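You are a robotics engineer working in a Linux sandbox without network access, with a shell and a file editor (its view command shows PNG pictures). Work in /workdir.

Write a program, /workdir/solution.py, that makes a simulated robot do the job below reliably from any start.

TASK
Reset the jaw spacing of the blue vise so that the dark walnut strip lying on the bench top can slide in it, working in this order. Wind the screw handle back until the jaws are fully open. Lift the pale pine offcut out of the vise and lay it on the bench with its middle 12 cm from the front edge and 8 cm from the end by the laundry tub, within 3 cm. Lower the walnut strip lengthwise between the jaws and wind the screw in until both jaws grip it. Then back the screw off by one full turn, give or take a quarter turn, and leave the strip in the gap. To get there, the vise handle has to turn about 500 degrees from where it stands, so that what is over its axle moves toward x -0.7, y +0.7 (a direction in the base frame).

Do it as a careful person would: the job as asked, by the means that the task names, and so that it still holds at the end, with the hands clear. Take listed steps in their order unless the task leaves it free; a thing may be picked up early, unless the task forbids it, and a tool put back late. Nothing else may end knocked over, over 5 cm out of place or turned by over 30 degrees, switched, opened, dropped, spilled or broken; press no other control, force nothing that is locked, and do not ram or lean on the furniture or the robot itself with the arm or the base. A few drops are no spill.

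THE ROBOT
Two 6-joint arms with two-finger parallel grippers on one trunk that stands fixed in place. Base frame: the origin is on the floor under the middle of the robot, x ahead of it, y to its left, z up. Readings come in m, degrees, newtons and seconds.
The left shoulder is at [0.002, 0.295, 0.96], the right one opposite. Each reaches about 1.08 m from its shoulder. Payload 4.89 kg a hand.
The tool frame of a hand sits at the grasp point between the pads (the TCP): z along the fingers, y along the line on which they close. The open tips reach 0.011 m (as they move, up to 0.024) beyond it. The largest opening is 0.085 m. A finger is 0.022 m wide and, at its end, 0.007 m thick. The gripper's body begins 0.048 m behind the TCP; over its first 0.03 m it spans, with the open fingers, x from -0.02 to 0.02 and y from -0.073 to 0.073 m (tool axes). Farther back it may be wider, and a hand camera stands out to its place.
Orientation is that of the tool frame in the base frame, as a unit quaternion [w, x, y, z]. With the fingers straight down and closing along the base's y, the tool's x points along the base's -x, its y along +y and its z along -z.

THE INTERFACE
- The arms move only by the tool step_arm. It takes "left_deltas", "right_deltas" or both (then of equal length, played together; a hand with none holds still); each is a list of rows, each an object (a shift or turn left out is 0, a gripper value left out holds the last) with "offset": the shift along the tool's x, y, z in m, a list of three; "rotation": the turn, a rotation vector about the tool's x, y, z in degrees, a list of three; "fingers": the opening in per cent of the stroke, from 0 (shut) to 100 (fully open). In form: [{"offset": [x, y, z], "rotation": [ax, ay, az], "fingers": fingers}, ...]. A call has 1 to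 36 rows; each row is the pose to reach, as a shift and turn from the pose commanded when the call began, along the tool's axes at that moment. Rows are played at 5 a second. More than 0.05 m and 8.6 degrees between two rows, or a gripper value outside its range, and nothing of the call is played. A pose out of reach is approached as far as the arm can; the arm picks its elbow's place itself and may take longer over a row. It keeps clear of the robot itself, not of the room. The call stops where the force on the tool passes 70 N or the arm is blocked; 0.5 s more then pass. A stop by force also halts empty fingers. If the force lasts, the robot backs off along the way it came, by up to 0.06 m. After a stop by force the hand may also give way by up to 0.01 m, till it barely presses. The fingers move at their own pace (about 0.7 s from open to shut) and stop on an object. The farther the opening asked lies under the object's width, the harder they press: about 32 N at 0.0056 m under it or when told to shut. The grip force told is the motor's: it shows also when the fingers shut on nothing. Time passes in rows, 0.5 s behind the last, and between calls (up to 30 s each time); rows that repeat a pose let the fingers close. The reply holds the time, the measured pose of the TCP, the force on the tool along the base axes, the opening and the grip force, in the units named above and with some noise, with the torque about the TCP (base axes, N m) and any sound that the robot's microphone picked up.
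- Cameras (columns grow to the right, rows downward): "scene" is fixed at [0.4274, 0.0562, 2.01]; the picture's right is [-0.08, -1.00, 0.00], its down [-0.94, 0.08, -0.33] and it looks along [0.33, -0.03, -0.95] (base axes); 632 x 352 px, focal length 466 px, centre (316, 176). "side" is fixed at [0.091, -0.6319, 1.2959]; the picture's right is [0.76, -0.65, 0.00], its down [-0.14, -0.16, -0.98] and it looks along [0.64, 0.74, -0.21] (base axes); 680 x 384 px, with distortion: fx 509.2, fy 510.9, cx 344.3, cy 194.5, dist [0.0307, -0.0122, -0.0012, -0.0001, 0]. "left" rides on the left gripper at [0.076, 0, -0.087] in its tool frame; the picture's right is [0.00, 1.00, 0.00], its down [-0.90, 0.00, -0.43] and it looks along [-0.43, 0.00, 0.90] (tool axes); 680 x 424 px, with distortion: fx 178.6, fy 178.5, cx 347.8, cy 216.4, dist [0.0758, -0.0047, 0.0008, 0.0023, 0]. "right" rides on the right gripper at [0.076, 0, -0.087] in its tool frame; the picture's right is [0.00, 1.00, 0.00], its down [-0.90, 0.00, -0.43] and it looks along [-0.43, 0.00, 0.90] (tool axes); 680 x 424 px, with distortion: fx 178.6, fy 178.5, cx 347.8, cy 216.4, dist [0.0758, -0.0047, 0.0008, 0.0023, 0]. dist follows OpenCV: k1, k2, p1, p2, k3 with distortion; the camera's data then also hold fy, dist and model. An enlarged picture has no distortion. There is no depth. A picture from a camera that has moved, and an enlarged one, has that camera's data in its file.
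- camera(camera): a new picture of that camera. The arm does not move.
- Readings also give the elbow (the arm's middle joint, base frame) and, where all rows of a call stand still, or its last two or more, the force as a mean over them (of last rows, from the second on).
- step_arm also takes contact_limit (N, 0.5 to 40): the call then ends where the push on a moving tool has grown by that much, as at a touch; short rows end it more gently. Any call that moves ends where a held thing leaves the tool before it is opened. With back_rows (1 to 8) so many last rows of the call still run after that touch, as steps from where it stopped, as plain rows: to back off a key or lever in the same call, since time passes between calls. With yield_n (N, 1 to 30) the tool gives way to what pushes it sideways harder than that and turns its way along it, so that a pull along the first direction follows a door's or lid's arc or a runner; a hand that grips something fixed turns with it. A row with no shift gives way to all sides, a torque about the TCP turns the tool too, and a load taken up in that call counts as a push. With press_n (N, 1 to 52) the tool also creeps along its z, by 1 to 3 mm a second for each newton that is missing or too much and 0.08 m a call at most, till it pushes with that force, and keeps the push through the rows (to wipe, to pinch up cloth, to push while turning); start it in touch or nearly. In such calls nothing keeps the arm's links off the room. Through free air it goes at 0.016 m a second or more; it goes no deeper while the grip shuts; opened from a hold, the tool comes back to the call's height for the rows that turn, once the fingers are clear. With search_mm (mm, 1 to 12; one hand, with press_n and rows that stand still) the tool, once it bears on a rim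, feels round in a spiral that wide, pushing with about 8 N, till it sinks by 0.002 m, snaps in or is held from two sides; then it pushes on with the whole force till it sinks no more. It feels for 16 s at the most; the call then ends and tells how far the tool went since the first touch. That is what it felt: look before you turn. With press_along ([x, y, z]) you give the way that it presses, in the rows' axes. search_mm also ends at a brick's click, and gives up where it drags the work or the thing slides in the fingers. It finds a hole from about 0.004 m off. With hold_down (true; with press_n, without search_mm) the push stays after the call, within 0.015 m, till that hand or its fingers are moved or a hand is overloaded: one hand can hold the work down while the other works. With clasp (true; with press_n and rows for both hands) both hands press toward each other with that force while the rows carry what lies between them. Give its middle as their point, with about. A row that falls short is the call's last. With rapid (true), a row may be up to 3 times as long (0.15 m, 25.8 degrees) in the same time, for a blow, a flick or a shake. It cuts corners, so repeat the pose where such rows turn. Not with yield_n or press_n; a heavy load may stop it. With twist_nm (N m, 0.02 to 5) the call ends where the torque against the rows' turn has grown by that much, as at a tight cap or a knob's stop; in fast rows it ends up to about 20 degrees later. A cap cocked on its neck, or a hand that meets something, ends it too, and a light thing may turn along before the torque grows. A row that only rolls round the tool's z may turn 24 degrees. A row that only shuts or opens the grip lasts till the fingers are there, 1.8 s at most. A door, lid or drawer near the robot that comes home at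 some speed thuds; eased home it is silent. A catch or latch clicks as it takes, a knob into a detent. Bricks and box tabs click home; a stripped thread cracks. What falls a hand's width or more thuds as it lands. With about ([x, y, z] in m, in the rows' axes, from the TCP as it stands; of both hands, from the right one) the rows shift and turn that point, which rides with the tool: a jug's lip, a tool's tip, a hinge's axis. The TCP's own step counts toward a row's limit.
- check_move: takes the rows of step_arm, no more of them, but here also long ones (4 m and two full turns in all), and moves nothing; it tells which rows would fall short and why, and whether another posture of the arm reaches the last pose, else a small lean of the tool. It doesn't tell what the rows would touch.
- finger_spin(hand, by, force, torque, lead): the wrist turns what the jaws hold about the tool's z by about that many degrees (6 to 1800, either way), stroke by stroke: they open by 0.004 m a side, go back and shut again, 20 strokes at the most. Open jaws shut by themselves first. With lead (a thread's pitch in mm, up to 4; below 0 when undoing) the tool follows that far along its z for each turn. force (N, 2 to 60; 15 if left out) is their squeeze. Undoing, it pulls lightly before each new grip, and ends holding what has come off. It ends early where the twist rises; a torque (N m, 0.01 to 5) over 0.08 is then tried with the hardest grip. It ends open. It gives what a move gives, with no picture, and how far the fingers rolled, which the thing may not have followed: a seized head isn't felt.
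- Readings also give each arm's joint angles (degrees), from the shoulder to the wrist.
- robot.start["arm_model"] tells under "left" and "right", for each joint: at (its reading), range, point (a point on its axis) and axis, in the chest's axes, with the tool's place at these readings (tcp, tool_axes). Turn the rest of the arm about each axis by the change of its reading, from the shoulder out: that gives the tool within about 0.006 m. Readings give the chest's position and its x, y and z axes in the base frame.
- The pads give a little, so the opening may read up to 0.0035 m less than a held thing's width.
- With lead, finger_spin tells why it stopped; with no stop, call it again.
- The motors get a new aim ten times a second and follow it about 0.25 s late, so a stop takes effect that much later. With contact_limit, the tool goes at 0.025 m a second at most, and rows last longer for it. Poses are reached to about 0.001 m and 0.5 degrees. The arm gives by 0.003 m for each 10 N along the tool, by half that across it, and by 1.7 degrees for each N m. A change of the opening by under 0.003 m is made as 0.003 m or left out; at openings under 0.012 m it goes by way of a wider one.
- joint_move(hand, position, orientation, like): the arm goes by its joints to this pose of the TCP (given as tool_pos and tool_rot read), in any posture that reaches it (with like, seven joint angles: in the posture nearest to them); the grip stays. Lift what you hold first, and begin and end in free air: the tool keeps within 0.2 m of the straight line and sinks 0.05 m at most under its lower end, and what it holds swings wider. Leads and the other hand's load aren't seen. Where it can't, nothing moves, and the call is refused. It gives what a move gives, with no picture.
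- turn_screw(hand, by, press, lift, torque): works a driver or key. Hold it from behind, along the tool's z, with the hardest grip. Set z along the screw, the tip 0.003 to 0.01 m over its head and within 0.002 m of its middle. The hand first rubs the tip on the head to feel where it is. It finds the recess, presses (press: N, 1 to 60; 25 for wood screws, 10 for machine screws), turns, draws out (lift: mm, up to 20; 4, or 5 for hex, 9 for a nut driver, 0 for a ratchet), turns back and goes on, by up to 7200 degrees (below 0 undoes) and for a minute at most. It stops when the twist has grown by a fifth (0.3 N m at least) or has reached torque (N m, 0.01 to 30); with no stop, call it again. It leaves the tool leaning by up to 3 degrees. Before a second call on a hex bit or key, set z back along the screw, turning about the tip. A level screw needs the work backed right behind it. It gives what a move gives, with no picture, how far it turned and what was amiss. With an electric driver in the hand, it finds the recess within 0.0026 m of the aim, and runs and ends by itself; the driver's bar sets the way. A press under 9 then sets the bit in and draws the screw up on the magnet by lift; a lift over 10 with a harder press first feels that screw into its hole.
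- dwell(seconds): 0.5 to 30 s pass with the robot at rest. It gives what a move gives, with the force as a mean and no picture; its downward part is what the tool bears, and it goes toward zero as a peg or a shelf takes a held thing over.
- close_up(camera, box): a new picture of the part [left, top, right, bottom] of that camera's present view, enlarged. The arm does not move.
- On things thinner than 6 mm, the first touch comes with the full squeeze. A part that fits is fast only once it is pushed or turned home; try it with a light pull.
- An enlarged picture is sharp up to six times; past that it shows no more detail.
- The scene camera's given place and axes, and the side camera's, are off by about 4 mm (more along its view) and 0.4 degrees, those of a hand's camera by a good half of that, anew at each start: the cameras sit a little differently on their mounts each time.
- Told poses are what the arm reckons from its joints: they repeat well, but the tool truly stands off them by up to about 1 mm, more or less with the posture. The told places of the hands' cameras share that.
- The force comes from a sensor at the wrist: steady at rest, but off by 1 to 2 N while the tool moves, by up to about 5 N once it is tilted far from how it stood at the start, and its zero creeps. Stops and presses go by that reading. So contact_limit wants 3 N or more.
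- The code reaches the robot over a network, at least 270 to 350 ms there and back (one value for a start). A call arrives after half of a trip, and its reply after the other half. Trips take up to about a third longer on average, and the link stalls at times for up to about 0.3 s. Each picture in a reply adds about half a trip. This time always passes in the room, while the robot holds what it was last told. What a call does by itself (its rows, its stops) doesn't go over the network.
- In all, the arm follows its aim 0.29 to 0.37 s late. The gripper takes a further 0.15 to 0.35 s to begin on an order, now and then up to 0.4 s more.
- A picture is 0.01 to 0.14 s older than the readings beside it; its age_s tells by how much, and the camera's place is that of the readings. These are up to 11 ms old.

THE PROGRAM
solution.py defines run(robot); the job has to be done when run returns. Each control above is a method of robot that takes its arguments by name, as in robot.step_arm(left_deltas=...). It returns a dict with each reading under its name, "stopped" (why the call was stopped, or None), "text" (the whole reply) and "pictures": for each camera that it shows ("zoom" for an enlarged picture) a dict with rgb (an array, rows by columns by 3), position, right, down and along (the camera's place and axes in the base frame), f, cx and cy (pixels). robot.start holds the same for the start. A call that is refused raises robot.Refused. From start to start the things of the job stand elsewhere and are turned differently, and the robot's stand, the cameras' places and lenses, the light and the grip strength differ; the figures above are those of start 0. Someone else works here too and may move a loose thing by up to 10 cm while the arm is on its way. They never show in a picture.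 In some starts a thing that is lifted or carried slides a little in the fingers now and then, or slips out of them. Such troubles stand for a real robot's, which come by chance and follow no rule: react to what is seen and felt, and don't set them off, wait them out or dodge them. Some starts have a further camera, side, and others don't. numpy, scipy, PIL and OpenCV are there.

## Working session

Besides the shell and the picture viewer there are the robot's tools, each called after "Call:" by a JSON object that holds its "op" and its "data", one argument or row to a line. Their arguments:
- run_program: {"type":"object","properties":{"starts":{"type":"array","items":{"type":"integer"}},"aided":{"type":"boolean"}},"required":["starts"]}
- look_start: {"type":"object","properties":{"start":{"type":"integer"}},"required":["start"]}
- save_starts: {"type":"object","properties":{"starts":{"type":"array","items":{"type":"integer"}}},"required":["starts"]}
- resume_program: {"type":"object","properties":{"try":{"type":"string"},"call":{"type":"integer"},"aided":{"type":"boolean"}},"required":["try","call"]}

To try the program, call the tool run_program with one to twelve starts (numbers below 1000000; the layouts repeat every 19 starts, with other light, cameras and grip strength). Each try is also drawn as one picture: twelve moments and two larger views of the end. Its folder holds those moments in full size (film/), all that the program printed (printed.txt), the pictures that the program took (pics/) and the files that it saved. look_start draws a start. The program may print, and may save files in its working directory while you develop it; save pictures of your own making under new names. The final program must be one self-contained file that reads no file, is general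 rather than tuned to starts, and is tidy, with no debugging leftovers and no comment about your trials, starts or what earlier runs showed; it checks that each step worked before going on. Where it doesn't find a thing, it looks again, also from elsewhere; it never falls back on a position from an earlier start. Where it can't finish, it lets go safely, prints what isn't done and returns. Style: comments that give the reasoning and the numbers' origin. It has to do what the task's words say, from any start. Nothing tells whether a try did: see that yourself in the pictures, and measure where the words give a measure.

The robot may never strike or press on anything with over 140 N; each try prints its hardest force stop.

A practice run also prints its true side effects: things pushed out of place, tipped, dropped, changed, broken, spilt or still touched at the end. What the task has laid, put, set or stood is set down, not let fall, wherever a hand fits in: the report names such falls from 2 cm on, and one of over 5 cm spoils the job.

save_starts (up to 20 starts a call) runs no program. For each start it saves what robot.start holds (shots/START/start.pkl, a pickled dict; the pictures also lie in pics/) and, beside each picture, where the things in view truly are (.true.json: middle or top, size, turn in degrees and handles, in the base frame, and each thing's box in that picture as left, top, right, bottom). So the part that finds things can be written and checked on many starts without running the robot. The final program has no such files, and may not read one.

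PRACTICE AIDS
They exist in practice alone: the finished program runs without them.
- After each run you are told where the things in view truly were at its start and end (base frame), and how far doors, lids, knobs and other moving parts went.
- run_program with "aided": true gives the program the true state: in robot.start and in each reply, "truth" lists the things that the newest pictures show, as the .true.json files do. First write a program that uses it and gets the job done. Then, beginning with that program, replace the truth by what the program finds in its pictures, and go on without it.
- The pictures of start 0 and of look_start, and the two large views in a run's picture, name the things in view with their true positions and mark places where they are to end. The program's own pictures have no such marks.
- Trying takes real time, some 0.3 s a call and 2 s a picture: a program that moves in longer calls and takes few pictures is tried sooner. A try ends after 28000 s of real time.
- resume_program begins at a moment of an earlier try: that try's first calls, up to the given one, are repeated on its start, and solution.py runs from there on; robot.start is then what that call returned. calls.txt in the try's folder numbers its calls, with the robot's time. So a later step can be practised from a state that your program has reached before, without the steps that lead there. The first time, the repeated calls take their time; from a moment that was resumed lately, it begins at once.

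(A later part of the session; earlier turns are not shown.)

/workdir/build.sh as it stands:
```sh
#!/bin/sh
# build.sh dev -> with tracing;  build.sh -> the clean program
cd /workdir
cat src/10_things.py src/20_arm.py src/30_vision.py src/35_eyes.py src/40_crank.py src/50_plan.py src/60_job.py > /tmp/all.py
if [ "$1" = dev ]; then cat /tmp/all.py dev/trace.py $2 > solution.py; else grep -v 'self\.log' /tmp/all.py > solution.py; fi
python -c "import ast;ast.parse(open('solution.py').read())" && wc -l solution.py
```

```bash
cd /workdir && ./build.sh && wc solution.py && cat solution.py | head -420
```

```text
1727 solution.py
 1727 11707 91887 solution.py
"""Reset the blue vise so that the walnut strip can slide in it.

The right hand works the crank, the left hand moves the wood. Lengths are in m, angles in degrees,
and a pose is a 4 x 4 matrix in the base frame unless its name says otherwise.
"""
import functools
import itertools

import cv2
import numpy as np
from scipy.spatial import ConvexHull
from scipy.spatial.transform import Rotation

X, Y, Z = np.eye(3)


class Trouble(Exception):
    """A step can't be done; the text says why."""


class Dropped(Exception):
    """The wood has slipped out of the hand."""


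# ---------------------------------------------------------------- geometry

def unit(v):
    v = np.asarray(v, float)
    return v / np.linalg.norm(v, axis=-1, keepdims=True)


def wrap(angle):
    return (angle + 180) % 360 - 180


def shift(*xyz):
    pose = np.eye(4)
    pose[:3, 3] = np.ravel(xyz)
    return pose


def turn(axis, angle=1.0):
    """The turn by angle about a unit axis or, without an angle, by a rotation vector."""
    pose = np.eye(4)
    pose[:3, :3] = Rotation.from_rotvec(np.multiply(axis, angle), degrees=True).as_matrix()
    return pose


def moves(rows):
    """A stack of poses from rows of a shift and a rotation vector."""
    rows = np.asarray(rows, float)
    poses = np.tile(np.eye(4), (len(rows), 1, 1))
    poses[:, :3, 3] = rows[:, :3]
    poses[:, :3, :3] = Rotation.from_rotvec(rows[:, 3:], degrees=True).as_matrix()
    return poses


def apply(pose, points):
    """Points (n, 3) carried by one pose or by a stack of them."""
    return np.asarray(points) @ np.swapaxes(pose[..., :3, :3], -1, -2) + pose[..., None, :3, 3]


def between(a, b):
    """The shift and the rotation vector that lead from pose a to pose b, in a's axes."""
    step = np.linalg.solve(a, b)
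    return step[:3, 3], Rotation.from_matrix(step[:3, :3]).as_rotvec(degrees=True)


def heading(pose):
    return np.degrees(np.arctan2(pose[1, 0], pose[0, 0]))


def leaning(lean, camera_ahead):
    """Fingers that close along y and point down, leaning toward +x.

    The hand camera stands out on the tool's +x side: ahead of and above the fingers, or else
    behind and beneath them.
    """
    return turn(Y, 180 - lean) @ turn(Z, 180 * camera_ahead)


def squared(pose, tool):
    """A block's pose once the pads have centred it and turned its sides flat against them."""
    held = np.linalg.solve(tool, pose)
    along, across = unit(held[:3, 0] * [1, 0, 1]), np.sign(held[1, 1]) * Y
    held[:3] = np.transpose([along, across, np.cross(along, across), held[:3, 3] * [1, 0, 1]])
    return tool @ held


def slipped(held, slide, droop):
    """A block's pose in the tool frame once its weight has drawn it down between the pads, and has
    turned it about the middle of what they still hold."""
    pivot = apply(np.linalg.inv(held), [0.008 * Z])[0] + slide / 2 * Z
    return held @ shift(pivot - slide * Z) @ turn(Y, np.copysign(droop, -pivot[0])) @ shift(-pivot)


def box_distance(points, pose, half):
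    beyond = np.abs((points - pose[:3, 3]) @ pose[:3, :3]) - half
    return np.linalg.norm(np.maximum(beyond, 0), axis=-1) + np.minimum(beyond.max(axis=-1), 0)


# ---------------------------------------------------------------- the things

class Solid:
    """A convex body of one colour: its planes, points along its edges, and patches of its skin."""

    def __init__(self, colour, corners, grain=0.01):
        self.colour = colour
        corners = np.array(corners, float)
        hull = ConvexHull(corners)
        self.planes = np.unique(hull.equations.round(7), axis=0)
        edge, tangent, skin, patches = [], [], [], []
        for i, (face, neighbours) in enumerate(zip(hull.simplices, hull.neighbors)):
            normal = hull.equations[i, :3]
            for k, other in enumerate(neighbours):
                if other > i and normal @ hull.equations[other, :3] < 0.9995:
                    a, b = corners[np.delete(face, k)]
                    count = int(np.linalg.norm(b - a) / 0.004) + 1
                    edge += [a + (b - a) * (j + 0.5) / count for j in range(count)]
                    tangent += [unit(b - a)] * count
            a, b, c = corners[face]
            area = np.linalg.norm(np.cross(b - a, c - a)) / 2
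            count = max(round(area / grain ** 2), 1)
            for j in range(count):      # golden-ratio steps spread the patches evenly
                r, s = np.sqrt((j + 0.5) / count), (0.5 + 0.618 * j) % 1
                skin.append(a + r * (b - a) + r * s * (c - b))
                patches.append(normal * area / count)
        self.edge, self.tangent, self.skin, self.patches = map(np.array, (edge, tangent, skin, patches))


def cuboid(xs, ys, zs):
    return list(itertools.product(xs, ys, zs))


def mirrored(*corners):
    return [(side * x, y, z) for x, y, z in corners for side in (-1, 1)]


def rod(radius, a, b):
    axis = unit(np.subtract(b, a))
    return [end + turn(axis, angle)[:3, :3] @ (radius * Z) for end in (a, b) for angle in range(0, 360, 30)]


class Block:
    """A piece of wood. Its frame has x along its length and z toward its upper face."""

    def __init__(self, name, colour, size):
        self.name, self.colour, self.size, self.pose = name, colour, np.array(size), None
        self.missed = []        # the tool poses of grips that failed

    def box(self):
        return self.pose, self.size / 2

    def solid(self, grain=0.008):
        return Solid(self.colour, cuboid(*[(-half, half) for half in self.size / 2]), grain)

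    def settle(self, pose):
        """Take a pose that was seen, relabelling the faces if the block has rolled over."""
        quarters = int(np.argmax([(pose @ turn(X, 90 * k))[2, 2] for k in range(4)]))
        pose = pose @ turn(X, 90 * quarters)
        if quarters % 2:
            self.size = self.size[[0, 2, 1]]
        if self.pose is not None and pose[:3, 0] @ self.pose[:3, 0] < 0:
            pose = pose @ turn(Z, 180)
        self.pose = pose

    def outline(self):
        """Points 2 cm apart on the four long edges, in the block's frame."""
        return np.array(list(itertools.product(np.linspace(-1, 1, 11), (-1, 1), (-1, 1)))) * self.size / 2


class Vise:
    """The vise and its bench. Sizes were triangulated from hand camera pictures.

    The frame sits where the screw's axis meets the fixed jaw's face: x runs along the jaws, to the
    right for someone facing the handle, and y along the screw, into the bench. angle is the knob's
    direction from +x toward +z; the jaws open as it grows.
    """
    PITCH = 0.006           # the jaw's travel in one turn
    CRANK = 0.060           # from the screw's axis to the knob's
    KNOB_END = 0.120        # from the sliding jaw's face out to the knob's free end
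    BENCH = -0.070          # heights over the screw: the bench top,
    FLOOR = 0.030           # the steel slide that work rests on,
    ANVIL = 0.035           # the anvil behind the jaws,
    TOP = 0.080             # and the jaws' top
    SLIDE = 0.024           # half the slide's width

    # Bare steel mirrors the room, so it has no colour to go by; it only hides what is behind it.
    FOOT = Solid('blue', mirrored(*[(x, y, z) for z in (BENCH, -0.054)
                                    for x, y in ((0.067, -0.018), (0.0715, -0.013), (0.0715, 0.126), (0.067, 0.13))]))
    FIXED_JAW = Solid('blue', mirrored((0.05, 0.007, TOP), (0.05, 0.037, TOP), (0.055, 0.007, 0.076),
                                       (0.055, 0.04, 0.076), (0.055, 0.007, 0.02), (0.055, 0.086, 0.02)))
    SLIDING_JAW = Solid('blue', mirrored((0.05, -0.007, TOP), (0.05, -0.0295, TOP), (0.055, -0.007, 0.076),
                                         (0.055, -0.0305, 0.076), (0.055, -0.042, 0.035), (0.055, -0.042, -0.02),
                                         (0.055, -0.007, -0.02), (0.05, -0.042, -0.026), (0.05, -0.007, -0.026)))
    KNOB = Solid('black', rod(0.0087, (CRANK, -0.071, 0), (CRANK, -KNOB_END, 0)), 0.004)
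    FIXED = [FOOT, FIXED_JAW,
             Solid('blue', mirrored((0.038, -0.003, -0.055), (0.038, 0.1, -0.055),
                                    (0.038, -0.003, 0.028), (0.038, 0.125, 0.028))),       # body
             Solid(None, cuboid((-0.057, 0.057), (0, 0.007), (0.058, TOP))),               # jaw plate
             Solid(None, cuboid((-0.035, 0.035), (0.074, 0.131), (0.027, ANVIL)))]         # anvil
    SLIDING = [SLIDING_JAW,
               Solid(None, cuboid((-0.057, 0.057), (-0.007, 0), (0.058, TOP))),            # jaw plate
               Solid(None, cuboid((-SLIDE, SLIDE), (-0.007, 0.06), (-0.012, FLOOR)))]      # slide
    TURNING = [KNOB,
               Solid(None, rod(0.0137, (0, -0.04, 0), (0, -0.079, 0))),                    # hub
               Solid(None, rod(0.0055, (-0.075, -0.066, 0), (0.075, -0.066, 0)))]          # bar

    def __init__(self, frame):
        self.frame, self.gap, self.angle = frame, 0.043, 0.0
        self.front, self.end = -0.06, -0.5      # the bench's edges; generous until they are seen
        self.clutter = []                       # boxes round the tools that lie on the bench

    def turned_to(self, angle):
        self.gap += (angle - self.angle) / 360 * self.PITCH
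        self.angle = angle

    def local(self, pose):
        return np.linalg.solve(self.frame, pose)

    def seats(self, block):
        """Whether the block lies level between the jaws, with its middle well over the slide."""
        local = self.local(block.pose)
        x, y, z = local[:3, 3]
        return (abs(x) < self.SLIDE - 0.004 and -self.gap < y < 0 and abs(local[0, 0]) > 0.99
                and abs(z - self.FLOOR - block.size[2] / 2) < 0.006)

    def parts(self, change=np.zeros(6)):
        """The solids with their poses, after a change of x, y, z, heading, gap and angle."""
        frame = self.frame @ shift(change[:3]) @ turn(Z, change[3])
        jaw = frame @ shift(0, -self.gap - change[4], 0)
        handle = jaw @ turn(Y, -self.angle - change[5])
        return [(pose, solid) for pose, solids in ((frame, self.FIXED), (jaw, self.SLIDING), (handle, self.TURNING))
                for solid in solids]

    def correct(self, change):
        self.frame = self.frame @ shift(change[:3]) @ turn(Z, change[3])
        self.gap, self.angle = self.gap + change[4], self.angle + change[5]

    def bench_points(self, xs, ys):
        """A grid of points on the bench top, with one row for each y."""
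        return apply(self.frame, np.stack(np.meshgrid(xs, ys, self.BENCH), -1)[:, :, 0])

    def boxes(self):
        """What hands and wood have to stay clear of, as (pose, half size)."""
        gap, bench = self.gap, self.BENCH
        spans = [
            ((-1.0, 2.0), (self.front, 0.7), (-1.0, bench)),                # bench, and the tub at its end
            ((-1.0, 2.0), (self.front + 0.6, 1.0), (-1.0, 1.0)),            # wall
            ((-0.2, 2.0), (self.front + 0.42, 1.0), (bench + 0.4, 1.0)),    # what hangs on it
            ((-0.08, 0.08), (-0.025, 0.135), (bench, bench + 0.025)),       # foot
            ((-0.04, 0.04), (0.0, 0.135), (bench, self.ANVIL)),             # body and anvil
            ((-0.056, 0.056), (0.0, 0.088), (0.0, 0.04)),                   # the fixed jaw's sloping back,
            ((-0.056, 0.056), (0.0, 0.07), (0.0, 0.06)),                    # in two steps
            ((-0.056, 0.056), (0.0, 0.04), (0.0, self.TOP)),                # fixed jaw
            ((-0.056, 0.056), (-gap - 0.05, -gap), (-0.022, self.TOP)),     # sliding jaw
            ((-0.025, 0.025), (-gap, 0.0), (-0.01, self.FLOOR)),            # slide
            ((-0.078, 0.078), (-gap - self.KNOB_END - 0.004, -gap - 0.05), (-0.078, 0.078)),    # handle's sweep
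        ]
        return [(self.frame @ shift(np.mean(s, axis=1)), np.ptp(s, axis=1) / 2) for s in spans]


# ---------------------------------------------------------------- the arms

STROKE = 0.085          # the fingers' largest opening
REACH_SPARE = 0.006     # kept short of a straight elbow, where the arm tracks badly
ROLL_SPARE = 5          # kept short of a joint's end


def hand_spheres(opening):
    """The hand as spheres (x, y, z, radius) in the tool frame, from its data sheet and pictures."""
    tip = 0.024 - 0.013 * (min(opening, 0.04) / STROKE) ** 2     # the tips advance as they shut
    spheres = [(0, 0, -0.075, 0.03), (0.082, 0, -0.099, 0.025), (0.05, 0, -0.105, 0.015),
               (-0.042, 0, -0.09, 0.025)] + [(0, 0, z, 0.04) for z in (-0.11, -0.15, -0.19)]
    for side in (-1, 1):
        pad = side * opening / 2
        spheres += [(x, pad + side * 0.004, z, 0.004) for x in (-0.007, 0.007) for z in (tip - 0.004, 0.004)]
        spheres += [(0, pad + side * 0.011, -0.012, 0.011), (0, pad + side * 0.018, -0.036, 0.016),
                    (0, side * 0.053, -0.065, 0.02)]
    return np.array(spheres)


def hand_hulls(opening):
    """The corners of the convex pieces of the hand that its own camera sees, in the tool frame."""
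    pad, tip = opening / 2, 0.024 - 0.013 * (opening / STROKE) ** 2
    side = [cuboid((-0.012, 0.012), (pad - 0.001, pad + 0.009), (tip - 0.04, tip + 0.001)),
            cuboid((-0.015, 0.015), (pad + 0.002,), (tip - 0.036,))
            + cuboid((-0.015, 0.015), (pad + 0.03,), (tip - 0.05,)) + cuboid((-0.015, 0.015), (0.03, 0.078), (-0.08,)),
            cuboid((-0.02, 0.02), (pad - 0.002, pad + 0.014), (tip - 0.05,)) + cuboid((-0.02, 0.02), (0.006, 0.03), (-0.085,))]
    palm = cuboid((-0.02, 0.02), (-0.02, 0.02), (-0.056, -0.09))
    return [np.multiply(piece, (1, y, 1)) for piece in side for y in (-1, 1)] + [np.array(palm)]


class Arm:
    """One arm: its kinematics, ways through the room, and the calls that move it."""

    def __init__(self, robot, side):
        self.robot, self.side = robot, side
        model = robot.start['arm_model'][side]
        point, axis = np.array(model['point']), np.array(model['axis'])
        self.base = np.array(robot.start['chest position']) + point[0]
        self.sense = axis[0][2]                 # the two arms mirror each other
        self.upper = np.linalg.norm(np.cross(point[3] - point[1], axis[1]))
        self.fore = np.linalg.norm(np.cross(point[4] - point[3], axis[1]))
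        self.offset = (point[5] - point[0]) @ axis[1]
        self.link = abs((point[6] - point[5]) @ axis[5])
        self.hand = abs((model['tcp'] - point[5]) @ axis[6])
        self.range = np.array(model['range'])[[0, 1, 4, 6]]
        self.read(robot.start)
        self.aim = self.pose

    def read(self, reply):
        w, x, y, z = reply[self.side + '_tool_rot']
        self.pose = shift(reply[self.side + '_tool_pos'])
        self.pose[:3, :3] = Rotation.from_quat([x, y, z, w]).as_matrix()
        self.width = reply[self.side + '_width']
        self.roll = reply[self.side + '_joint angles'][-1]
        self.force = np.array(reply[self.side + '_wrist_force'])

    # -- kinematics

    def solve(self, poses):
        """For a stack of poses, with the elbow up: spare reach, last joint, whether all joints are
        in range, and the centres of spheres of 0.055 m that cover wrist and forearm."""
        z = poses[:, :3, 2]
        wrist = poses[:, :3, 3] - self.hand * z - self.base
        radius = np.maximum(np.hypot(wrist[:, 0], wrist[:, 1]), 0.2)
        pan = np.arctan2(wrist[:, 1], wrist[:, 0]) - np.arcsin(self.offset / radius)
        out = np.c_[np.cos(pan), np.sin(pan), 0 * pan]
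        across = np.cross(Z, out)
        link = unit(np.cross(z, across))
        knee = wrist - self.link * link
        ahead, up = (knee * out).sum(1), knee[:, 2]
        span = np.hypot(ahead, up)
        bend = np.arccos(np.clip((span ** 2 - self.upper ** 2 - self.fore ** 2)
                                 / (2 * self.upper * self.fore), -1, 1))
        lift = np.arctan2(ahead, up) - np.arctan2(self.fore * np.sin(bend), self.upper + self.fore * np.cos(bend))
        pitch = lift + bend + np.pi / 2 - np.arctan2((link * out).sum(1), link[:, 2])
        x = poses[:, :3, 0]
        roll = self.sense * np.arctan2((np.cross(x, link) * z).sum(1), -(link * x).sum(1))
        joints = np.degrees(np.c_[self.sense * pan, lift, pitch, roll])
        fits = ((joints > self.range[:, 0] + ROLL_SPARE) & (joints < self.range[:, 1] - ROLL_SPARE)).all(1)
        fits &= np.abs((z * across).sum(1)) < 0.97      # 14 degrees from the wrist's singular line
        elbow = self.upper * (np.sin(lift)[:, None] * out + np.cos(lift)[:, None] * Z)
        fore_end = knee - self.offset * across
        body = [wrist - 0.01 * z, knee - 0.01 * link, (knee + fore_end) / 2]
        body += [fore_end + t * (elbow - fore_end) for t in (0, 0.25, 0.5)]
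        return self.upper + self.fore - span, joints[:, 3], fits, np.stack(body, 1) + self.base

    def with_roll(self, pose, roll):
        """The pose turned about its z until the last joint reads roll."""
        return pose @ turn(Z, self.sense * (roll - self.solve(pose[None])[1][0]))

    def in_reach(self, pose):
        """The pose, drawn toward the shoulder as far as the reach demands."""
        for _ in range(4):
            lack = REACH_SPARE + 0.009 - self.solve(pose[None])[0][0]      # more than any plan's margin
            if lack <= 0:
                break
            pose = shift(unit((self.base - pose[:3, 3]) * [1, 1, 0]) * lack * 1.1) @ pose
        return pose

    def clearance(self, poses, boxes, opening):
        """For each pose, the room between the boxes and the arm; -1 for a pose that it can't take."""
        poses = np.asarray(poses)
        spare, _, fits, body = self.solve(poses)
        spheres = hand_spheres(opening)
        able = fits & (spare >= REACH_SPARE)
        points = np.concatenate([apply(poses[able], spheres[:, :3]), body[able]], axis=1)
        radii = np.r_[spheres[:, 3], np.full(body.shape[1], 0.055)]
        room = np.full(len(poses), -1.0)
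        room[able] = np.min([(box_distance(points, *box) - radii).min(1) for box in boxes], axis=0)
        return room

    def steady(self, way):
        """Whether a way keeps off the last joint's end, where the wrist would have to spin round."""
        return np.abs(np.diff(self.solve(np.array(way))[1])).max(initial=0) < 90

    # -- ways: lists of poses, one for each row

    @staticmethod
    def line(a, b, step=0.02, twist=5):
        offset, spin = between(a, b)
        count = int(max(np.linalg.norm(offset) / step, np.linalg.norm(spin) / twist)) + 1
        return [a @ shift(offset * t) @ turn(spin * t) for t in np.arange(1, count + 1) / count]

    def sweep(self, a, b):
        """A straight way on which the last joint goes evenly from its first to its last angle,
        the long way round if its end lies in the short one."""
        first, last = self.solve(np.array([a, b]))[1]
        axis = np.cross(a[:3, 2], b[:3, 2])
        tilt = np.degrees(np.arctan2(np.linalg.norm(axis), a[:3, 2] @ b[:3, 2]))
        axis = axis / max(np.linalg.norm(axis), 1e-9)
        offset = b[:3, 3] - a[:3, 3]
        for count in itertools.count(int(max(np.linalg.norm(offset) / 0.035, abs(last - first) / 8, tilt / 8)) + 1, 2):
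            way = [a]
            for t in np.arange(1, count + 1) / count:
                pose = turn(axis, tilt * t) @ a
                pose[:3, 3] = a[:3, 3] + offset * t
                way.append(self.with_roll(self.in_reach(pose), first + (last - first) * t))
            steps = [between(p, q) for p, q in zip(way, way[1:])]
            if all(np.linalg.norm(s) < 0.045 and np.linalg.norm(r) < 8.2 for s, r in steps) or count > 150:
                return way[1:]

    def route(self, goal, boxes, opening):
        """A way for the empty hand: straight if that is clear, else up, across and down."""
        start = self.pose
        ends = self.clearance([start, goal], boxes, opening)
        if ends[1] < 0:
            return None
        room = min(0.02, 0.6 * ends[1], 0.6 * ends[0] if ends[0] > 0 else -1)
        for rise in (0, 0.05, 0.1, 0.15, 0.2):
            height = min(start[2, 3], goal[2, 3]) + rise
            stops = [self.in_reach(shift(0, 0, max(height - p[2, 3], 0)) @ p) for p in (start, goal)]
            way = self.sweep(start, stops[0]) + self.sweep(*stops) + self.sweep(stops[1], goal)
            free = self.clearance(way, boxes, opening)
            # A hand that starts in touch with something has four rows to get away from it.
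            if free[4:].min(initial=1) >= (room if room > 0 else min(0.01, 0.6 * ends[1])) and free[:4].min() >= room:
                return way
        return None
```

```bash
cd /workdir && sed -n 420,860p solution.py
```

```text
        return None

    # -- calls

    def play(self, way, opening=None, loaded=False, **options):
        """Run through the poses; returns why the robot stopped early, or None.

        Rows count from the commanded pose. In free air the measured pose stands in for it, which
        also takes out any drift. Under load the two differ by the arm's give, and the command is kept.
        """
        stops, way = [self.aim if loaded else self.pose] + list(way), []
        for a, b in zip(stops, stops[1:]):          # split what is too much for one row
            offset, spin = between(a, b)
            only_rolls = np.abs(np.r_[offset, spin[:2]]).max() < 1e-6
            way += self.line(a, b, 0.048, 23 if only_rolls else 8.4)
        for first in range(0, len(way), 20):        # 20 rows turn by less than 180 degrees
            origin = self.aim if first else stops[0]
            rows = []
            for pose in way[first:first + 20]:
                offset, spin = between(origin, pose)
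                rows.append({'offset': offset.tolist(), 'rotation': spin.tolist()})
                if opening is not None:
                    rows[-1]['fingers'] = 100 * opening / STROKE
            reply = self.robot.step_arm(**{self.side + '_deltas': rows}, **options)
            self.read(reply)
            self.aim = self.pose if reply['stopped'] else way[first:first + 20][-1]
            if reply['stopped']:
                return reply['stopped']
        return None

    def fingers(self, opening):
        self.play([self.aim] * 2, opening, loaded=True)

    def travel(self, goal, boxes, opening):
        """Take the empty hand to goal; False if there is no clear way."""
        way = self.route(goal, boxes, opening)
        if way is None:
            return False
        stop = self.play(way + [goal], opening)
        if stop:
            raise Trouble(f'the {self.side} arm met something on its way ({stop})')
        return True


# ---------------------------------------------------------------- pictures

def ramp(x, zero, one):
    return np.clip((x - zero) / (one - zero), 0, 1)


def white_balance(rgb):
    """The gains for red, green and blue that undo a camera's colour cast.

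    At the start every camera looks down, so the commonest colour in the brighter half of its picture
    is the concrete floor's: a grey with 4 % too little blue. Strong tints, as of wood, count less.
    """
    pixels = cv2.GaussianBlur(rgb.astype(np.float32) + 1, (0, 0), 1.5).reshape(-1, 3)
    pixels = pixels[(pixels[:, 1] >= np.median(pixels[:, 1])) & (pixels.max(1) < 250)]
    tints, bins = np.log(pixels[:, ::2] / pixels[:, 1:2]), np.linspace(-0.5, 0.5, 201)
    counts = np.histogram2d(*tints.T, bins, weights=np.exp(-(tints ** 2).sum(1) / 0.35 ** 2))[0]
    red, blue = bins[list(cv2.minMaxLoc(cv2.GaussianBlur(counts, (0, 0), 4))[3])][::-1] + 0.0025
    return np.exp([-red, 0, -blue - 0.04]).astype(np.float32)


class Camera:
    """What is learned about one camera: its gains, the hue that the bench still has with them, and how
    it truly sits on its mount (a shift and a rotation vector in its own axes: right, down and along)."""

    def __init__(self, picture, shift_error, turn_error):
        self.gains, self.cast = white_balance(picture['rgb']), 0.0
        self.slack = np.r_[np.multiply([0.7, 0.7, 1.7], shift_error), [0.7 * turn_error] * 3]   # more along the view
        self.mount = np.zeros(6)


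class View:
    """One picture, with its camera's place."""

    def __init__(self, picture, camera, arm=None):
        self.camera = camera
        self.rgb = picture['rgb'] * camera.gains
        self.told = np.eye(4)
        self.told[:3] = np.transpose([picture[key] for key in ('right', 'down', 'along', 'position')])
        self.focal = np.array([picture['f'], picture.get('fy', picture['f'])])
        self.centre = np.array([picture['cx'], picture['cy']]) - 0.5        # counted from pixel centres
        self.lens = np.array(picture.get('dist', np.zeros(5)), float)
        logs = np.log(cv2.GaussianBlur(self.rgb, (0, 0), 0.7) + 8)          # the 8 tames the grain in the dark
        self.red, self.yellow, self.light = logs[..., 0] - logs[..., 1], logs[..., 1] - logs[..., 2], logs[..., 1]
        self.free = np.ones(self.light.shape, np.float32)                   # 0 where the camera's own hand is
        if arm is not None:
            for corners in hand_hulls(arm.width):
                outline = cv2.convexHull(self.project(apply(arm.pose, corners), self.told).astype(np.int32))
                cv2.fillConvexPoly(self.free, outline, 0)

    @property
    def pose(self):
        return self.told @ shift(self.camera.mount[:3]) @ turn(self.camera.mount[3:])

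    def trim(self, seemed, truly):
        """Turn the camera on its mount until what seemed to be at one point lies at the other."""
        self.camera.mount[3:] += np.degrees(np.cross(*unit(apply(np.linalg.inv(self.pose), [seemed, truly]))))

    def project(self, points, pose=None):
        pose = self.pose if pose is None else pose
        local = (points - pose[:3, 3]) @ pose[:3, :3]
        depth = np.maximum(local[..., 2], 1e-3)
        x, y = local[..., 0] / depth, local[..., 1] / depth
        k1, k2, p1, p2, k3 = self.lens
        r2 = np.minimum(x * x + y * y, 8)       # far outside the picture the polynomial would fold back
        scale = 1 + r2 * (k1 + r2 * (k2 + r2 * k3)) + 2 * np.clip(p1 * y + p2 * x, -0.05, 0.05)
        return np.clip(np.stack([x * scale + p2 * r2, y * scale + p1 * r2], -1), -20, 20) * self.focal + self.centre

    def frames(self, point):
        pixel = self.project(point)
        return (pixel > 0).all() and (pixel < self.light.shape[::-1]).all()

    def on_plane(self, pixels, height):
        """The points at these heights that the pixels show."""
        matrix = np.array([[self.focal[0], 0, self.centre[0]], [0, self.focal[1], self.centre[1]], [0, 0, 1]])
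        flat = cv2.undistortPoints(np.asarray(pixels, float)[:, None], matrix, self.lens)[:, 0]
        pose = self.pose
        rays = np.c_[flat, np.ones(len(flat))] @ pose[:3, :3].T
        return pose[:3, 3] + rays * ((height - pose[2, 3]) / np.minimum(rays[:, 2], -0.05))[:, None]

    @staticmethod
    def sample(image, pixels):
        """The image's values at a two-dimensional array of pixels; 0 outside it."""
        return cv2.remap(image, pixels.astype(np.float32), None, cv2.INTER_LINEAR)

    def hue(self):
        """Tells the three woods apart in light, shade and gloss alike: the bench has red and yellow
        as 0.72 to 1 and so reads 0, walnut reads about +0.12 and pine -0.09."""
        return self.red - 0.72 * self.yellow - self.camera.cast

    def colour(self, name):
        """How much each pixel has that colour, from 0 to 1."""
        if name == 'blue':
            share = ramp(-self.red - self.yellow, 0.12, 0.45)
        elif name == 'black':
            darker = np.percentile(self.light, 90) - self.light     # the exposure differs between cameras
            share = ramp(darker, 0.55, 0.85) * ramp(np.abs(self.red + self.yellow), 0.4, 0.2)
        elif name == 'pine':
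            share = ramp(self.hue(), -0.02, -0.07) * ramp(self.yellow, 0.15, 0.25)
        elif name == 'walnut':      # red and orange paint lie beyond it
            share = (ramp(self.hue(), 0.03, 0.09) * ramp(self.hue(), 0.35, 0.25)
                     * ramp(self.yellow, 0.05, 0.12) * ramp(self.yellow, 0.65, 0.55))
        else:                       # any wood
            share = ramp(self.yellow, 0.16, 0.28) * ramp(self.yellow, 0.7, 0.6) * ramp(self.hue(), 0.35, 0.25)
        return share.astype(np.float32)

    def votes(self, name):
        """+1 where a pixel has the colour and -1 where it hasn't. The hand says nothing. What is not
        wood says little against a block, which may go on behind the vise or an arm."""
        against = 0.3 + 0.7 * self.colour('wood') if name in ('pine', 'walnut') else 1
        return ((1 + against) * self.colour(name) - against) * self.free

    def cover(self, votes, poses, solid):
        """For each of many poses, the sum of the votes of all pixels that the solid would cover."""
        pose, sums = self.pose, []
        for some in np.array_split(poses, len(poses) * len(solid.skin) // 30000 + 1):       # keeps the arrays small
            eye = np.einsum('nji,nj->ni', some[:, :3, :3], pose[:3, 3] - some[:, :3, 3])
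            rays = eye[:, None] - solid.skin
            pixels = np.maximum((rays * solid.patches).sum(-1), 0) / (rays ** 2).sum(-1) ** 1.5 * self.focal.prod()
            sums.append((pixels * self.sample(votes, self.project(apply(some, solid.skin), pose))).sum(1))
        return np.concatenate(sums)

    def filled(self, part, screens):
        """How many pixels of a part should be in sight, and how many of those have its colour."""
        pose, solid = part
        eye, points = self.pose[:3, 3], apply(pose, solid.skin)
        far = np.linalg.norm(points - eye, axis=1)
        area = np.maximum(((eye - points) * (solid.patches @ pose[:3, :3].T)).sum(1), 0) / far ** 3 * self.focal.prod()
        pixels = self.project(points)[None]
        area *= self.sample(self.free, pixels)[0] * (first_hit(eye, points, screens)[0] > far - 0.003)
        return area.sum(), area @ self.sample(self.colour(solid.colour), pixels)[0]

    def marks(self, parts, screens, reach):
        """Looks for the outline of the parts, within reach of where they should be.

        Parts and screens are (pose, solid); screens only hide. Points on the parts' edges count where
        one side shows one of the colours and the other doesn't. Across each of them the picture is
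        searched for the sharpest step at which that colour ends the right way round. Returns each
        point's part, its place in the part, the direction across, how far along that direction the step
        lies (pixels), and a weight.
        """
        eye = self.pose[:3, 3]
        part = np.concatenate([np.full(len(solid.edge), i) for i, (_, solid) in enumerate(parts)])
        local = np.concatenate([solid.edge for _, solid in parts])
        points = np.concatenate([apply(pose, solid.edge) for pose, solid in parts])
        along = np.concatenate([solid.tangent @ pose[:3, :3].T for pose, solid in parts])
        aside = np.cross(along, unit(points - eye))
        far = np.linalg.norm(points - eye, axis=1)
        sides = [first_hit(eye, points + s * 1e-4 * aside, list(parts) + list(screens)) for s in (-1, 1)]
        seen = (np.minimum(sides[0][0], sides[1][0]) > far - 0.003) & (np.linalg.norm(aside, axis=1) > 0.3)
        pixel = self.project(points)
        tangent = unit(self.project(points + 1e-4 * along) - pixel + 1e-9)
        across = tangent[:, ::-1] * [1, -1]
        across *= np.sign(((self.project(points + 1e-4 * aside) - pixel) * across).sum(1))[:, None]
        seen &= self.sample(self.free, pixel[:, None] + across[:, None] * [[-2], [0], [2]]).min(1) > 0.9
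        found = []
        for name in sorted({solid.colour for _, solid in parts} - {None}):
            inner = (sides[0][1] == name).astype(int) - (sides[1][1] == name)
            use = np.flatnonzero(seen & (inner != 0))
            seen[use] = False
            if len(use):
                outward = across[use] * inner[use, None]
                span = np.clip(reach * self.focal[0] / far[use], 1.5, 25)
                step, weight = self.steps(name, pixel[use], outward, span)
                found.append((part[use], local[use], outward, (outward * pixel[use]).sum(1) + step, weight))
        if not found:
            return part[:0], local[:0], across[:0], far[:0], far[:0]
        return [np.concatenate(column) for column in zip(*found)]

    def steps(self, name, pixel, outward, span):
        offsets = np.arange(-np.ceil(span.max()) - 2, np.ceil(span.max()) + 2.1, 0.5)
        line = pixel[:, None] + offsets[:, None] * outward[:, None]
        beside = outward[:, None, ::-1] * [1, -1]
        rgb, colour = (np.mean([self.sample(image, line + k * beside) for k in (-1, 0, 1)], axis=0)
                       for image in (self.rgb, self.colour(name)))
        slope = np.linalg.norm(rgb[:, 5:-3] - rgb[:, 3:-5], axis=-1)
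        ending = ramp(colour[:, :-8] - colour[:, 8:], 0, 0.5) * self.sample(self.free, line)[:, 8:]
        offsets = offsets[4:-4]
        left, middle, right = slope[:, :-2], slope[:, 1:-1], slope[:, 2:]
        peak = (middle >= left) & (middle > right)
        # Sharpness counts little past 15 grey levels a pixel, or any highlight would outshine the outline.
        strength = peak * ending[:, 1:-1] * middle / (middle + 15)
        best = np.argmax(strength * np.exp(-0.7 * (offsets[1:-1] / span[:, None]) ** 2)
                         * (np.abs(offsets[1:-1]) <= span[:, None]), axis=1)
        left, middle, right, strength = (a[np.arange(len(best)), best] for a in (left, middle, right, strength))
        vertex = 0.25 * (left - right) / np.minimum(left + right - 2 * middle, -1e-6)
        step = offsets[1:-1][best] + np.clip(vertex, -0.25, 0.25)
        return step, ramp(strength, 0.05, 0.3) * (np.abs(step) <= span + 0.25)


def first_hit(eye, points, parts):
    """How far the rays from eye through the points go before they meet a part, and its colour."""
    rays = unit(points - eye)
    depth, colour = np.full(len(rays), np.inf), np.full(len(rays), None)
    for pose, solid in parts:
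        normals = solid.planes[:, :3] @ pose[:3, :3].T
        height = normals @ (eye - pose[:3, 3]) + solid.planes[:, 3]
        rate = rays @ normals.T
        meet = -height / np.where(np.abs(rate) < 1e-12, 1e-12, rate)
        enter = np.where(rate < 0, meet, 0).max(1)
        nearer = (enter < np.where(rate >= 0, meet, np.inf).min(1)) & (enter < depth)
        depth[nearer], colour[nearer] = enter[nearer], solid.colour
    return depth, colour


def search(score, seeds, spread, rounds=12):
    """The parameters with the highest score: the best tenth of a crowd is scattered anew, ever less."""
    random = np.random.default_rng(0)
    crowd = np.asarray(seeds, float)
    for k in range(rounds):
        elite = crowd[np.argsort(-score(crowd))[:60]]
        crowd = np.repeat(elite, 10, axis=0)
        crowd[1:] += random.normal(size=crowd[1:].shape) * np.multiply(spread, 0.8 ** k)
    scores = score(crowd)
    return crowd[np.argmax(scores)], scores.max()


def fit(views, model, slack, reaches, screens=(), cameras=()):
    """Moves a model until its outline lies on the pictures' edges.

    model(x) gives the parts for the corrections x, and slack is how large these are likely to be.
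    The mounts of the cameras given are corrected as well. Returns x and the share of the outline
    that was found within a pixel and a half.
    """
    count = len(slack)
    slack = np.maximum(np.concatenate([slack] + [camera.slack for camera in cameras]), 1e-7)
    x = np.concatenate([np.zeros(count)] + [camera.mount for camera in cameras])

    def misses(x):
        for i, camera in enumerate(cameras):
            camera.mount = x[count + 6 * i:count + 6 * i + 6]
        poses = np.array([pose for pose, _ in model(x[:count])])
        return np.concatenate([(view.project(apply(poses[part], local[:, None])[:, 0]) * across).sum(1) - step
                               for view, (part, local, across, step, _) in zip(views, marks)])

    for reach in reaches:
        marks = [view.marks(model(x[:count]), screens, reach) for view in views]
        found = np.concatenate([mark[4] for mark in marks])
        # Neighbouring marks share their errors, so a picture counts as 40 independent ones at most.
        weight = np.concatenate([mark[4] * 40 / max(len(mark[4]), 40) for mark in marks])
        for scale in np.array([4, 2, 1, 1]) * max(0.6, reach / 0.004):      # pixels; larger misses fade out
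            miss = misses(x)
            slope = np.transpose([misses(x + 0.01 * step) - miss for step in np.diag(slack)]) / 0.01
            trust = weight / (1 + (miss / scale) ** 2) ** 2
            normal = slope.T @ (slope * trust[:, None]) + np.eye(len(x))
            x = x - slack * np.linalg.solve(normal, slope.T @ (trust * miss) + x / slack)
        agreed = (np.abs(misses(x)) < 1.5) & (found > 0.3)
    return x[:count], agreed.sum() / max(len(agreed), 20)


class Eyes:
    """Finds the vise, its bench and the wood in the cameras' pictures."""
    CONVINCING = 0.5        # of a block's outline and colour; chance likenesses stay under it
    PLAIN = 0.7             # a match that needs no second picture

    def __init__(self, robot, arms, blocks):
        self.robot, self.arms, self.blocks = robot, {arm.side: arm for arm in arms}, blocks
        # The mounts' errors are those of the data sheet.
        errors = {'scene': (0.004, 0.4), 'left': (0.0022, 0.22), 'right': (0.0022, 0.22)}
        self.cameras = {name: Camera(robot.start['pictures'][name], *error) for name, error in errors.items()}
        self.vise = None
        self.random = np.random.default_rng(0)

    def look(self, name):
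        view = View(self.robot.camera(camera=name)['pictures'][name], self.cameras[name], self.arms.get(name))
        if self.vise:
            self.balance(view)
        return view

    def balance(self, view):
        """Take the zero of the camera's hue from the bench top, if that is seen from above."""
        points = self.vise.bench_points(np.arange(-0.24, 0.25, 0.01), np.arange(0, 0.36, 0.01))
        pixels = view.project(points)
        bare = view.sample(view.colour('wood') * view.free, pixels) > 0.9
        bare &= unit(view.pose[:3, 3] - points)[..., 2] > 0.35
        if bare.sum() > 300:
            view.camera.cast += float(np.median(view.sample(view.hue(), pixels)[bare]))

    def screens(self, without=None):
        return [(block.pose, block.solid()) for block in self.blocks if block is not without and block.pose is not None]

    def spots(self, view, colour, height, count):
        """Random points, at these heights, that show the colour."""
        rows, columns = np.nonzero(view.colour(colour) * view.free > 0.6)
        if not len(rows):
            return np.zeros((0, 3))
        return view.on_plane(self.random.choice(np.c_[columns, rows], count), height)

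    # -- the vise and the bench

    def find_vise(self, views, pine):
        """The vise, roughly, from afar: the place in reach where the pictures show pine between two
        blue jaw tops, and where its whole outline fits as well."""
        heights = self.random.uniform(0.75, 1.25, 12000)
        spots = np.concatenate([self.spots(view, 'blue', heights, len(heights)) for view in views])
        if not len(spots):
            return False
        spots = spots[np.all([view.sample(view.colour('blue'), view.project(spots)[None])[0] > 0.5 for view in views]
                             + [np.linalg.norm(spots - arm.base, axis=1) < 1.15 for arm in self.arms.values()], axis=0)]
        gap = pine.size[1] + 0.002
        seat = shift(0, -gap / 2, Vise.FLOOR + pine.size[2] / 2)
        top = Solid('blue', cuboid((-0.053, 0.053), (-0.013, 0.013), (Vise.TOP - 0.003, Vise.TOP)))
        parts = [(seat, pine.solid()), (shift(0, 0.02, 0), top), (shift(0, -gap - 0.02, 0), top)]
        votes = {(view, colour): view.votes(colour) for view in views for colour in ('pine', 'blue')}

        def score(x):
            # Pixels are scaled to areas, or whatever is nearer would win. The weakest part counts
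            # extra: walls have pine, and the robot has blue.
            areas = np.array([view.cover(votes[view, solid.colour], moves(x) @ pose, solid)
                              * ((x[:, :3] - view.pose[:3, 3]) ** 2).sum(1) for view in views for pose, solid in parts])
            return np.where((x[:, 2] > 0.65) & (x[:, 2] < 1.2), areas.sum(0) + 3 * areas.min(0), -np.inf)

        for _ in range(8):
            if not len(spots):
                break
            seeds = np.c_[spots - Vise.TOP * Z, self.random.uniform(-180, 180, spots.shape) * Z]
            frame = moves([search(score, seeds, (0.015, 0.015, 0.04, 0, 0, 12))[0]])[0]
            if frame[:2, 1] @ frame[:2, 3] < 0:     # the tops look alike either way round; the handle faces the robot
                frame = frame @ shift(0, -gap, 0) @ turn(Z, 180)
            self.vise, pine.pose = Vise(frame), frame @ seat
            self.vise.gap = gap
            share = self.measure_vise(views, pine, (0.015, 0.012, 0.01, 0.006))
            if share > 0.4:     # a right fit finds over half of the outline, a wrong one under a fifth
                self.balance(views[0])
                return True
            far = np.linalg.norm(spots - frame[:3, 3], axis=1)
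            spots = spots[far > far.min() + 0.2]
        self.vise = pine.pose = None
        return False

    def find_knob(self, views):
        """Set the handle's angle to where the knob is seen, within half a turn of where it was."""
        vise = self.vise
        changes = np.arange(-180, 180, 3)
        poses = vise.frame @ shift(0, -vise.gap, 0) @ moves([(0, 0, 0, 0, -vise.angle - by, 0) for by in changes])
        black = sum(view.cover(view.colour('black') * view.free, poses, vise.KNOB) for view in views)
        share = black / np.maximum(sum(view.cover(view.free, poses, vise.KNOB) for view in views), 100)
        found = np.max(share) > 0.4     # gloss leaves three quarters of the knob black; shadows come to a fifth
        if found:
            vise.turned_to(vise.angle + changes[np.argmax(share)])
        return found

    def measure_vise(self, views, pine, reaches, calibrate=False):
        """Lay the outline of the vise, and of the pine on its slide, on the pictures; returns the share
        of it that was found. Hand views rolled half a turn apart see a camera's mounting error with
        opposite signs, so with calibrate the same fit also tells how the cameras sit."""
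        vise, solid = self.vise, pine.solid()
        seat = vise.local(pine.pose)

        def model(x):
            parts = vise.parts(x[:6])
            return parts + [(parts[0][0] @ seat @ shift(x[6], x[7], 0) @ turn(Z, x[8]), solid)]

        cameras = [c for c in self.cameras.values() if calibrate and any(view.camera is c for view in views)]
        x, share = fit(views, model, (0.02, 0.02, 0.03, 5, 0.005, 5, 0.02, 0.003, 1), reaches, cameras=cameras)
        pine.pose = model(x)[-1][0]
        vise.correct(x[:6])
        return share

    def bench_edge(self, views, points, places):
        """Of the places that the rows of points stand for, the one where wood ends; None if that
        isn't in sight. Only a camera over the bench has the floor, not the bench's side, beyond it."""
        votes = np.zeros(len(places))
        for view in views:
            clear = first_hit(view.pose[:3, 3], points.reshape(-1, 3), self.vise.parts() + self.screens())[0]
            votes += (view.sample(view.votes('wood'), view.project(points))
                      * np.isinf(clear).reshape(points.shape[:2])).mean(1)
        total = np.cumsum(votes)
        edge = int(np.argmax(total))
        # At least 4 mm worth of rows must show wood before the edge, and floor behind it.
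        seen = min(total[edge] - total[max(edge - 20, 0)], total[edge] - total[edge:edge + 20].min()) > 4
        return places[edge] if seen else None

    def find_bench(self, views):
        """The front edge, and the end by the tub, which is the left one for someone at the vise."""
        vise = self.vise
        ys, xs = np.arange(0, -0.2, -0.001), np.arange(-0.09, -0.6, -0.001)
        front = self.bench_edge(views, vise.bench_points(np.arange(-0.2, 0.2, 0.005), ys), ys)
        end = self.bench_edge(views, vise.bench_points(xs, np.arange(0, 0.12, 0.004)).swapaxes(0, 1), xs)
        if front is None or end is None:
            return False
        vise.front, vise.end = front, end
        return True

    def find_clutter(self, view):
        """Boxes round whatever else lies on the bench. Hand tools are under 15 mm thick."""
        vise, cell = self.vise, 0.004
        corner = np.array([vise.end + 0.01, vise.front + 0.01])
        points = vise.bench_points(np.arange(corner[0], 0.22, cell), np.arange(corner[1], 0.45, cell))
        hidden = np.isfinite(first_hit(view.pose[:3, 3], points.reshape(-1, 3), vise.parts() + self.screens())[0])
        hidden = cv2.dilate(hidden.reshape(points.shape[:2]).astype(np.uint8), np.ones((5, 5)))
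        pixels = view.project(points)
        tint, hue = view.sample(view.red + view.yellow, pixels), view.sample(view.hue(), pixels)
        bare = (hidden == 0) & (view.sample(view.free, pixels) > 0.99)
        # Steel and paper have under 0.6 of the bench's tint, its stains and shadows over 0.8.
        other = bare & ((tint < 0.7 * np.median(tint[bare])) | (np.abs(hue) > 0.25))
        other = cv2.morphologyEx(other.astype(np.uint8), cv2.MORPH_OPEN, np.ones((2, 2)))       # specks of paint
        vise.clutter = []
```

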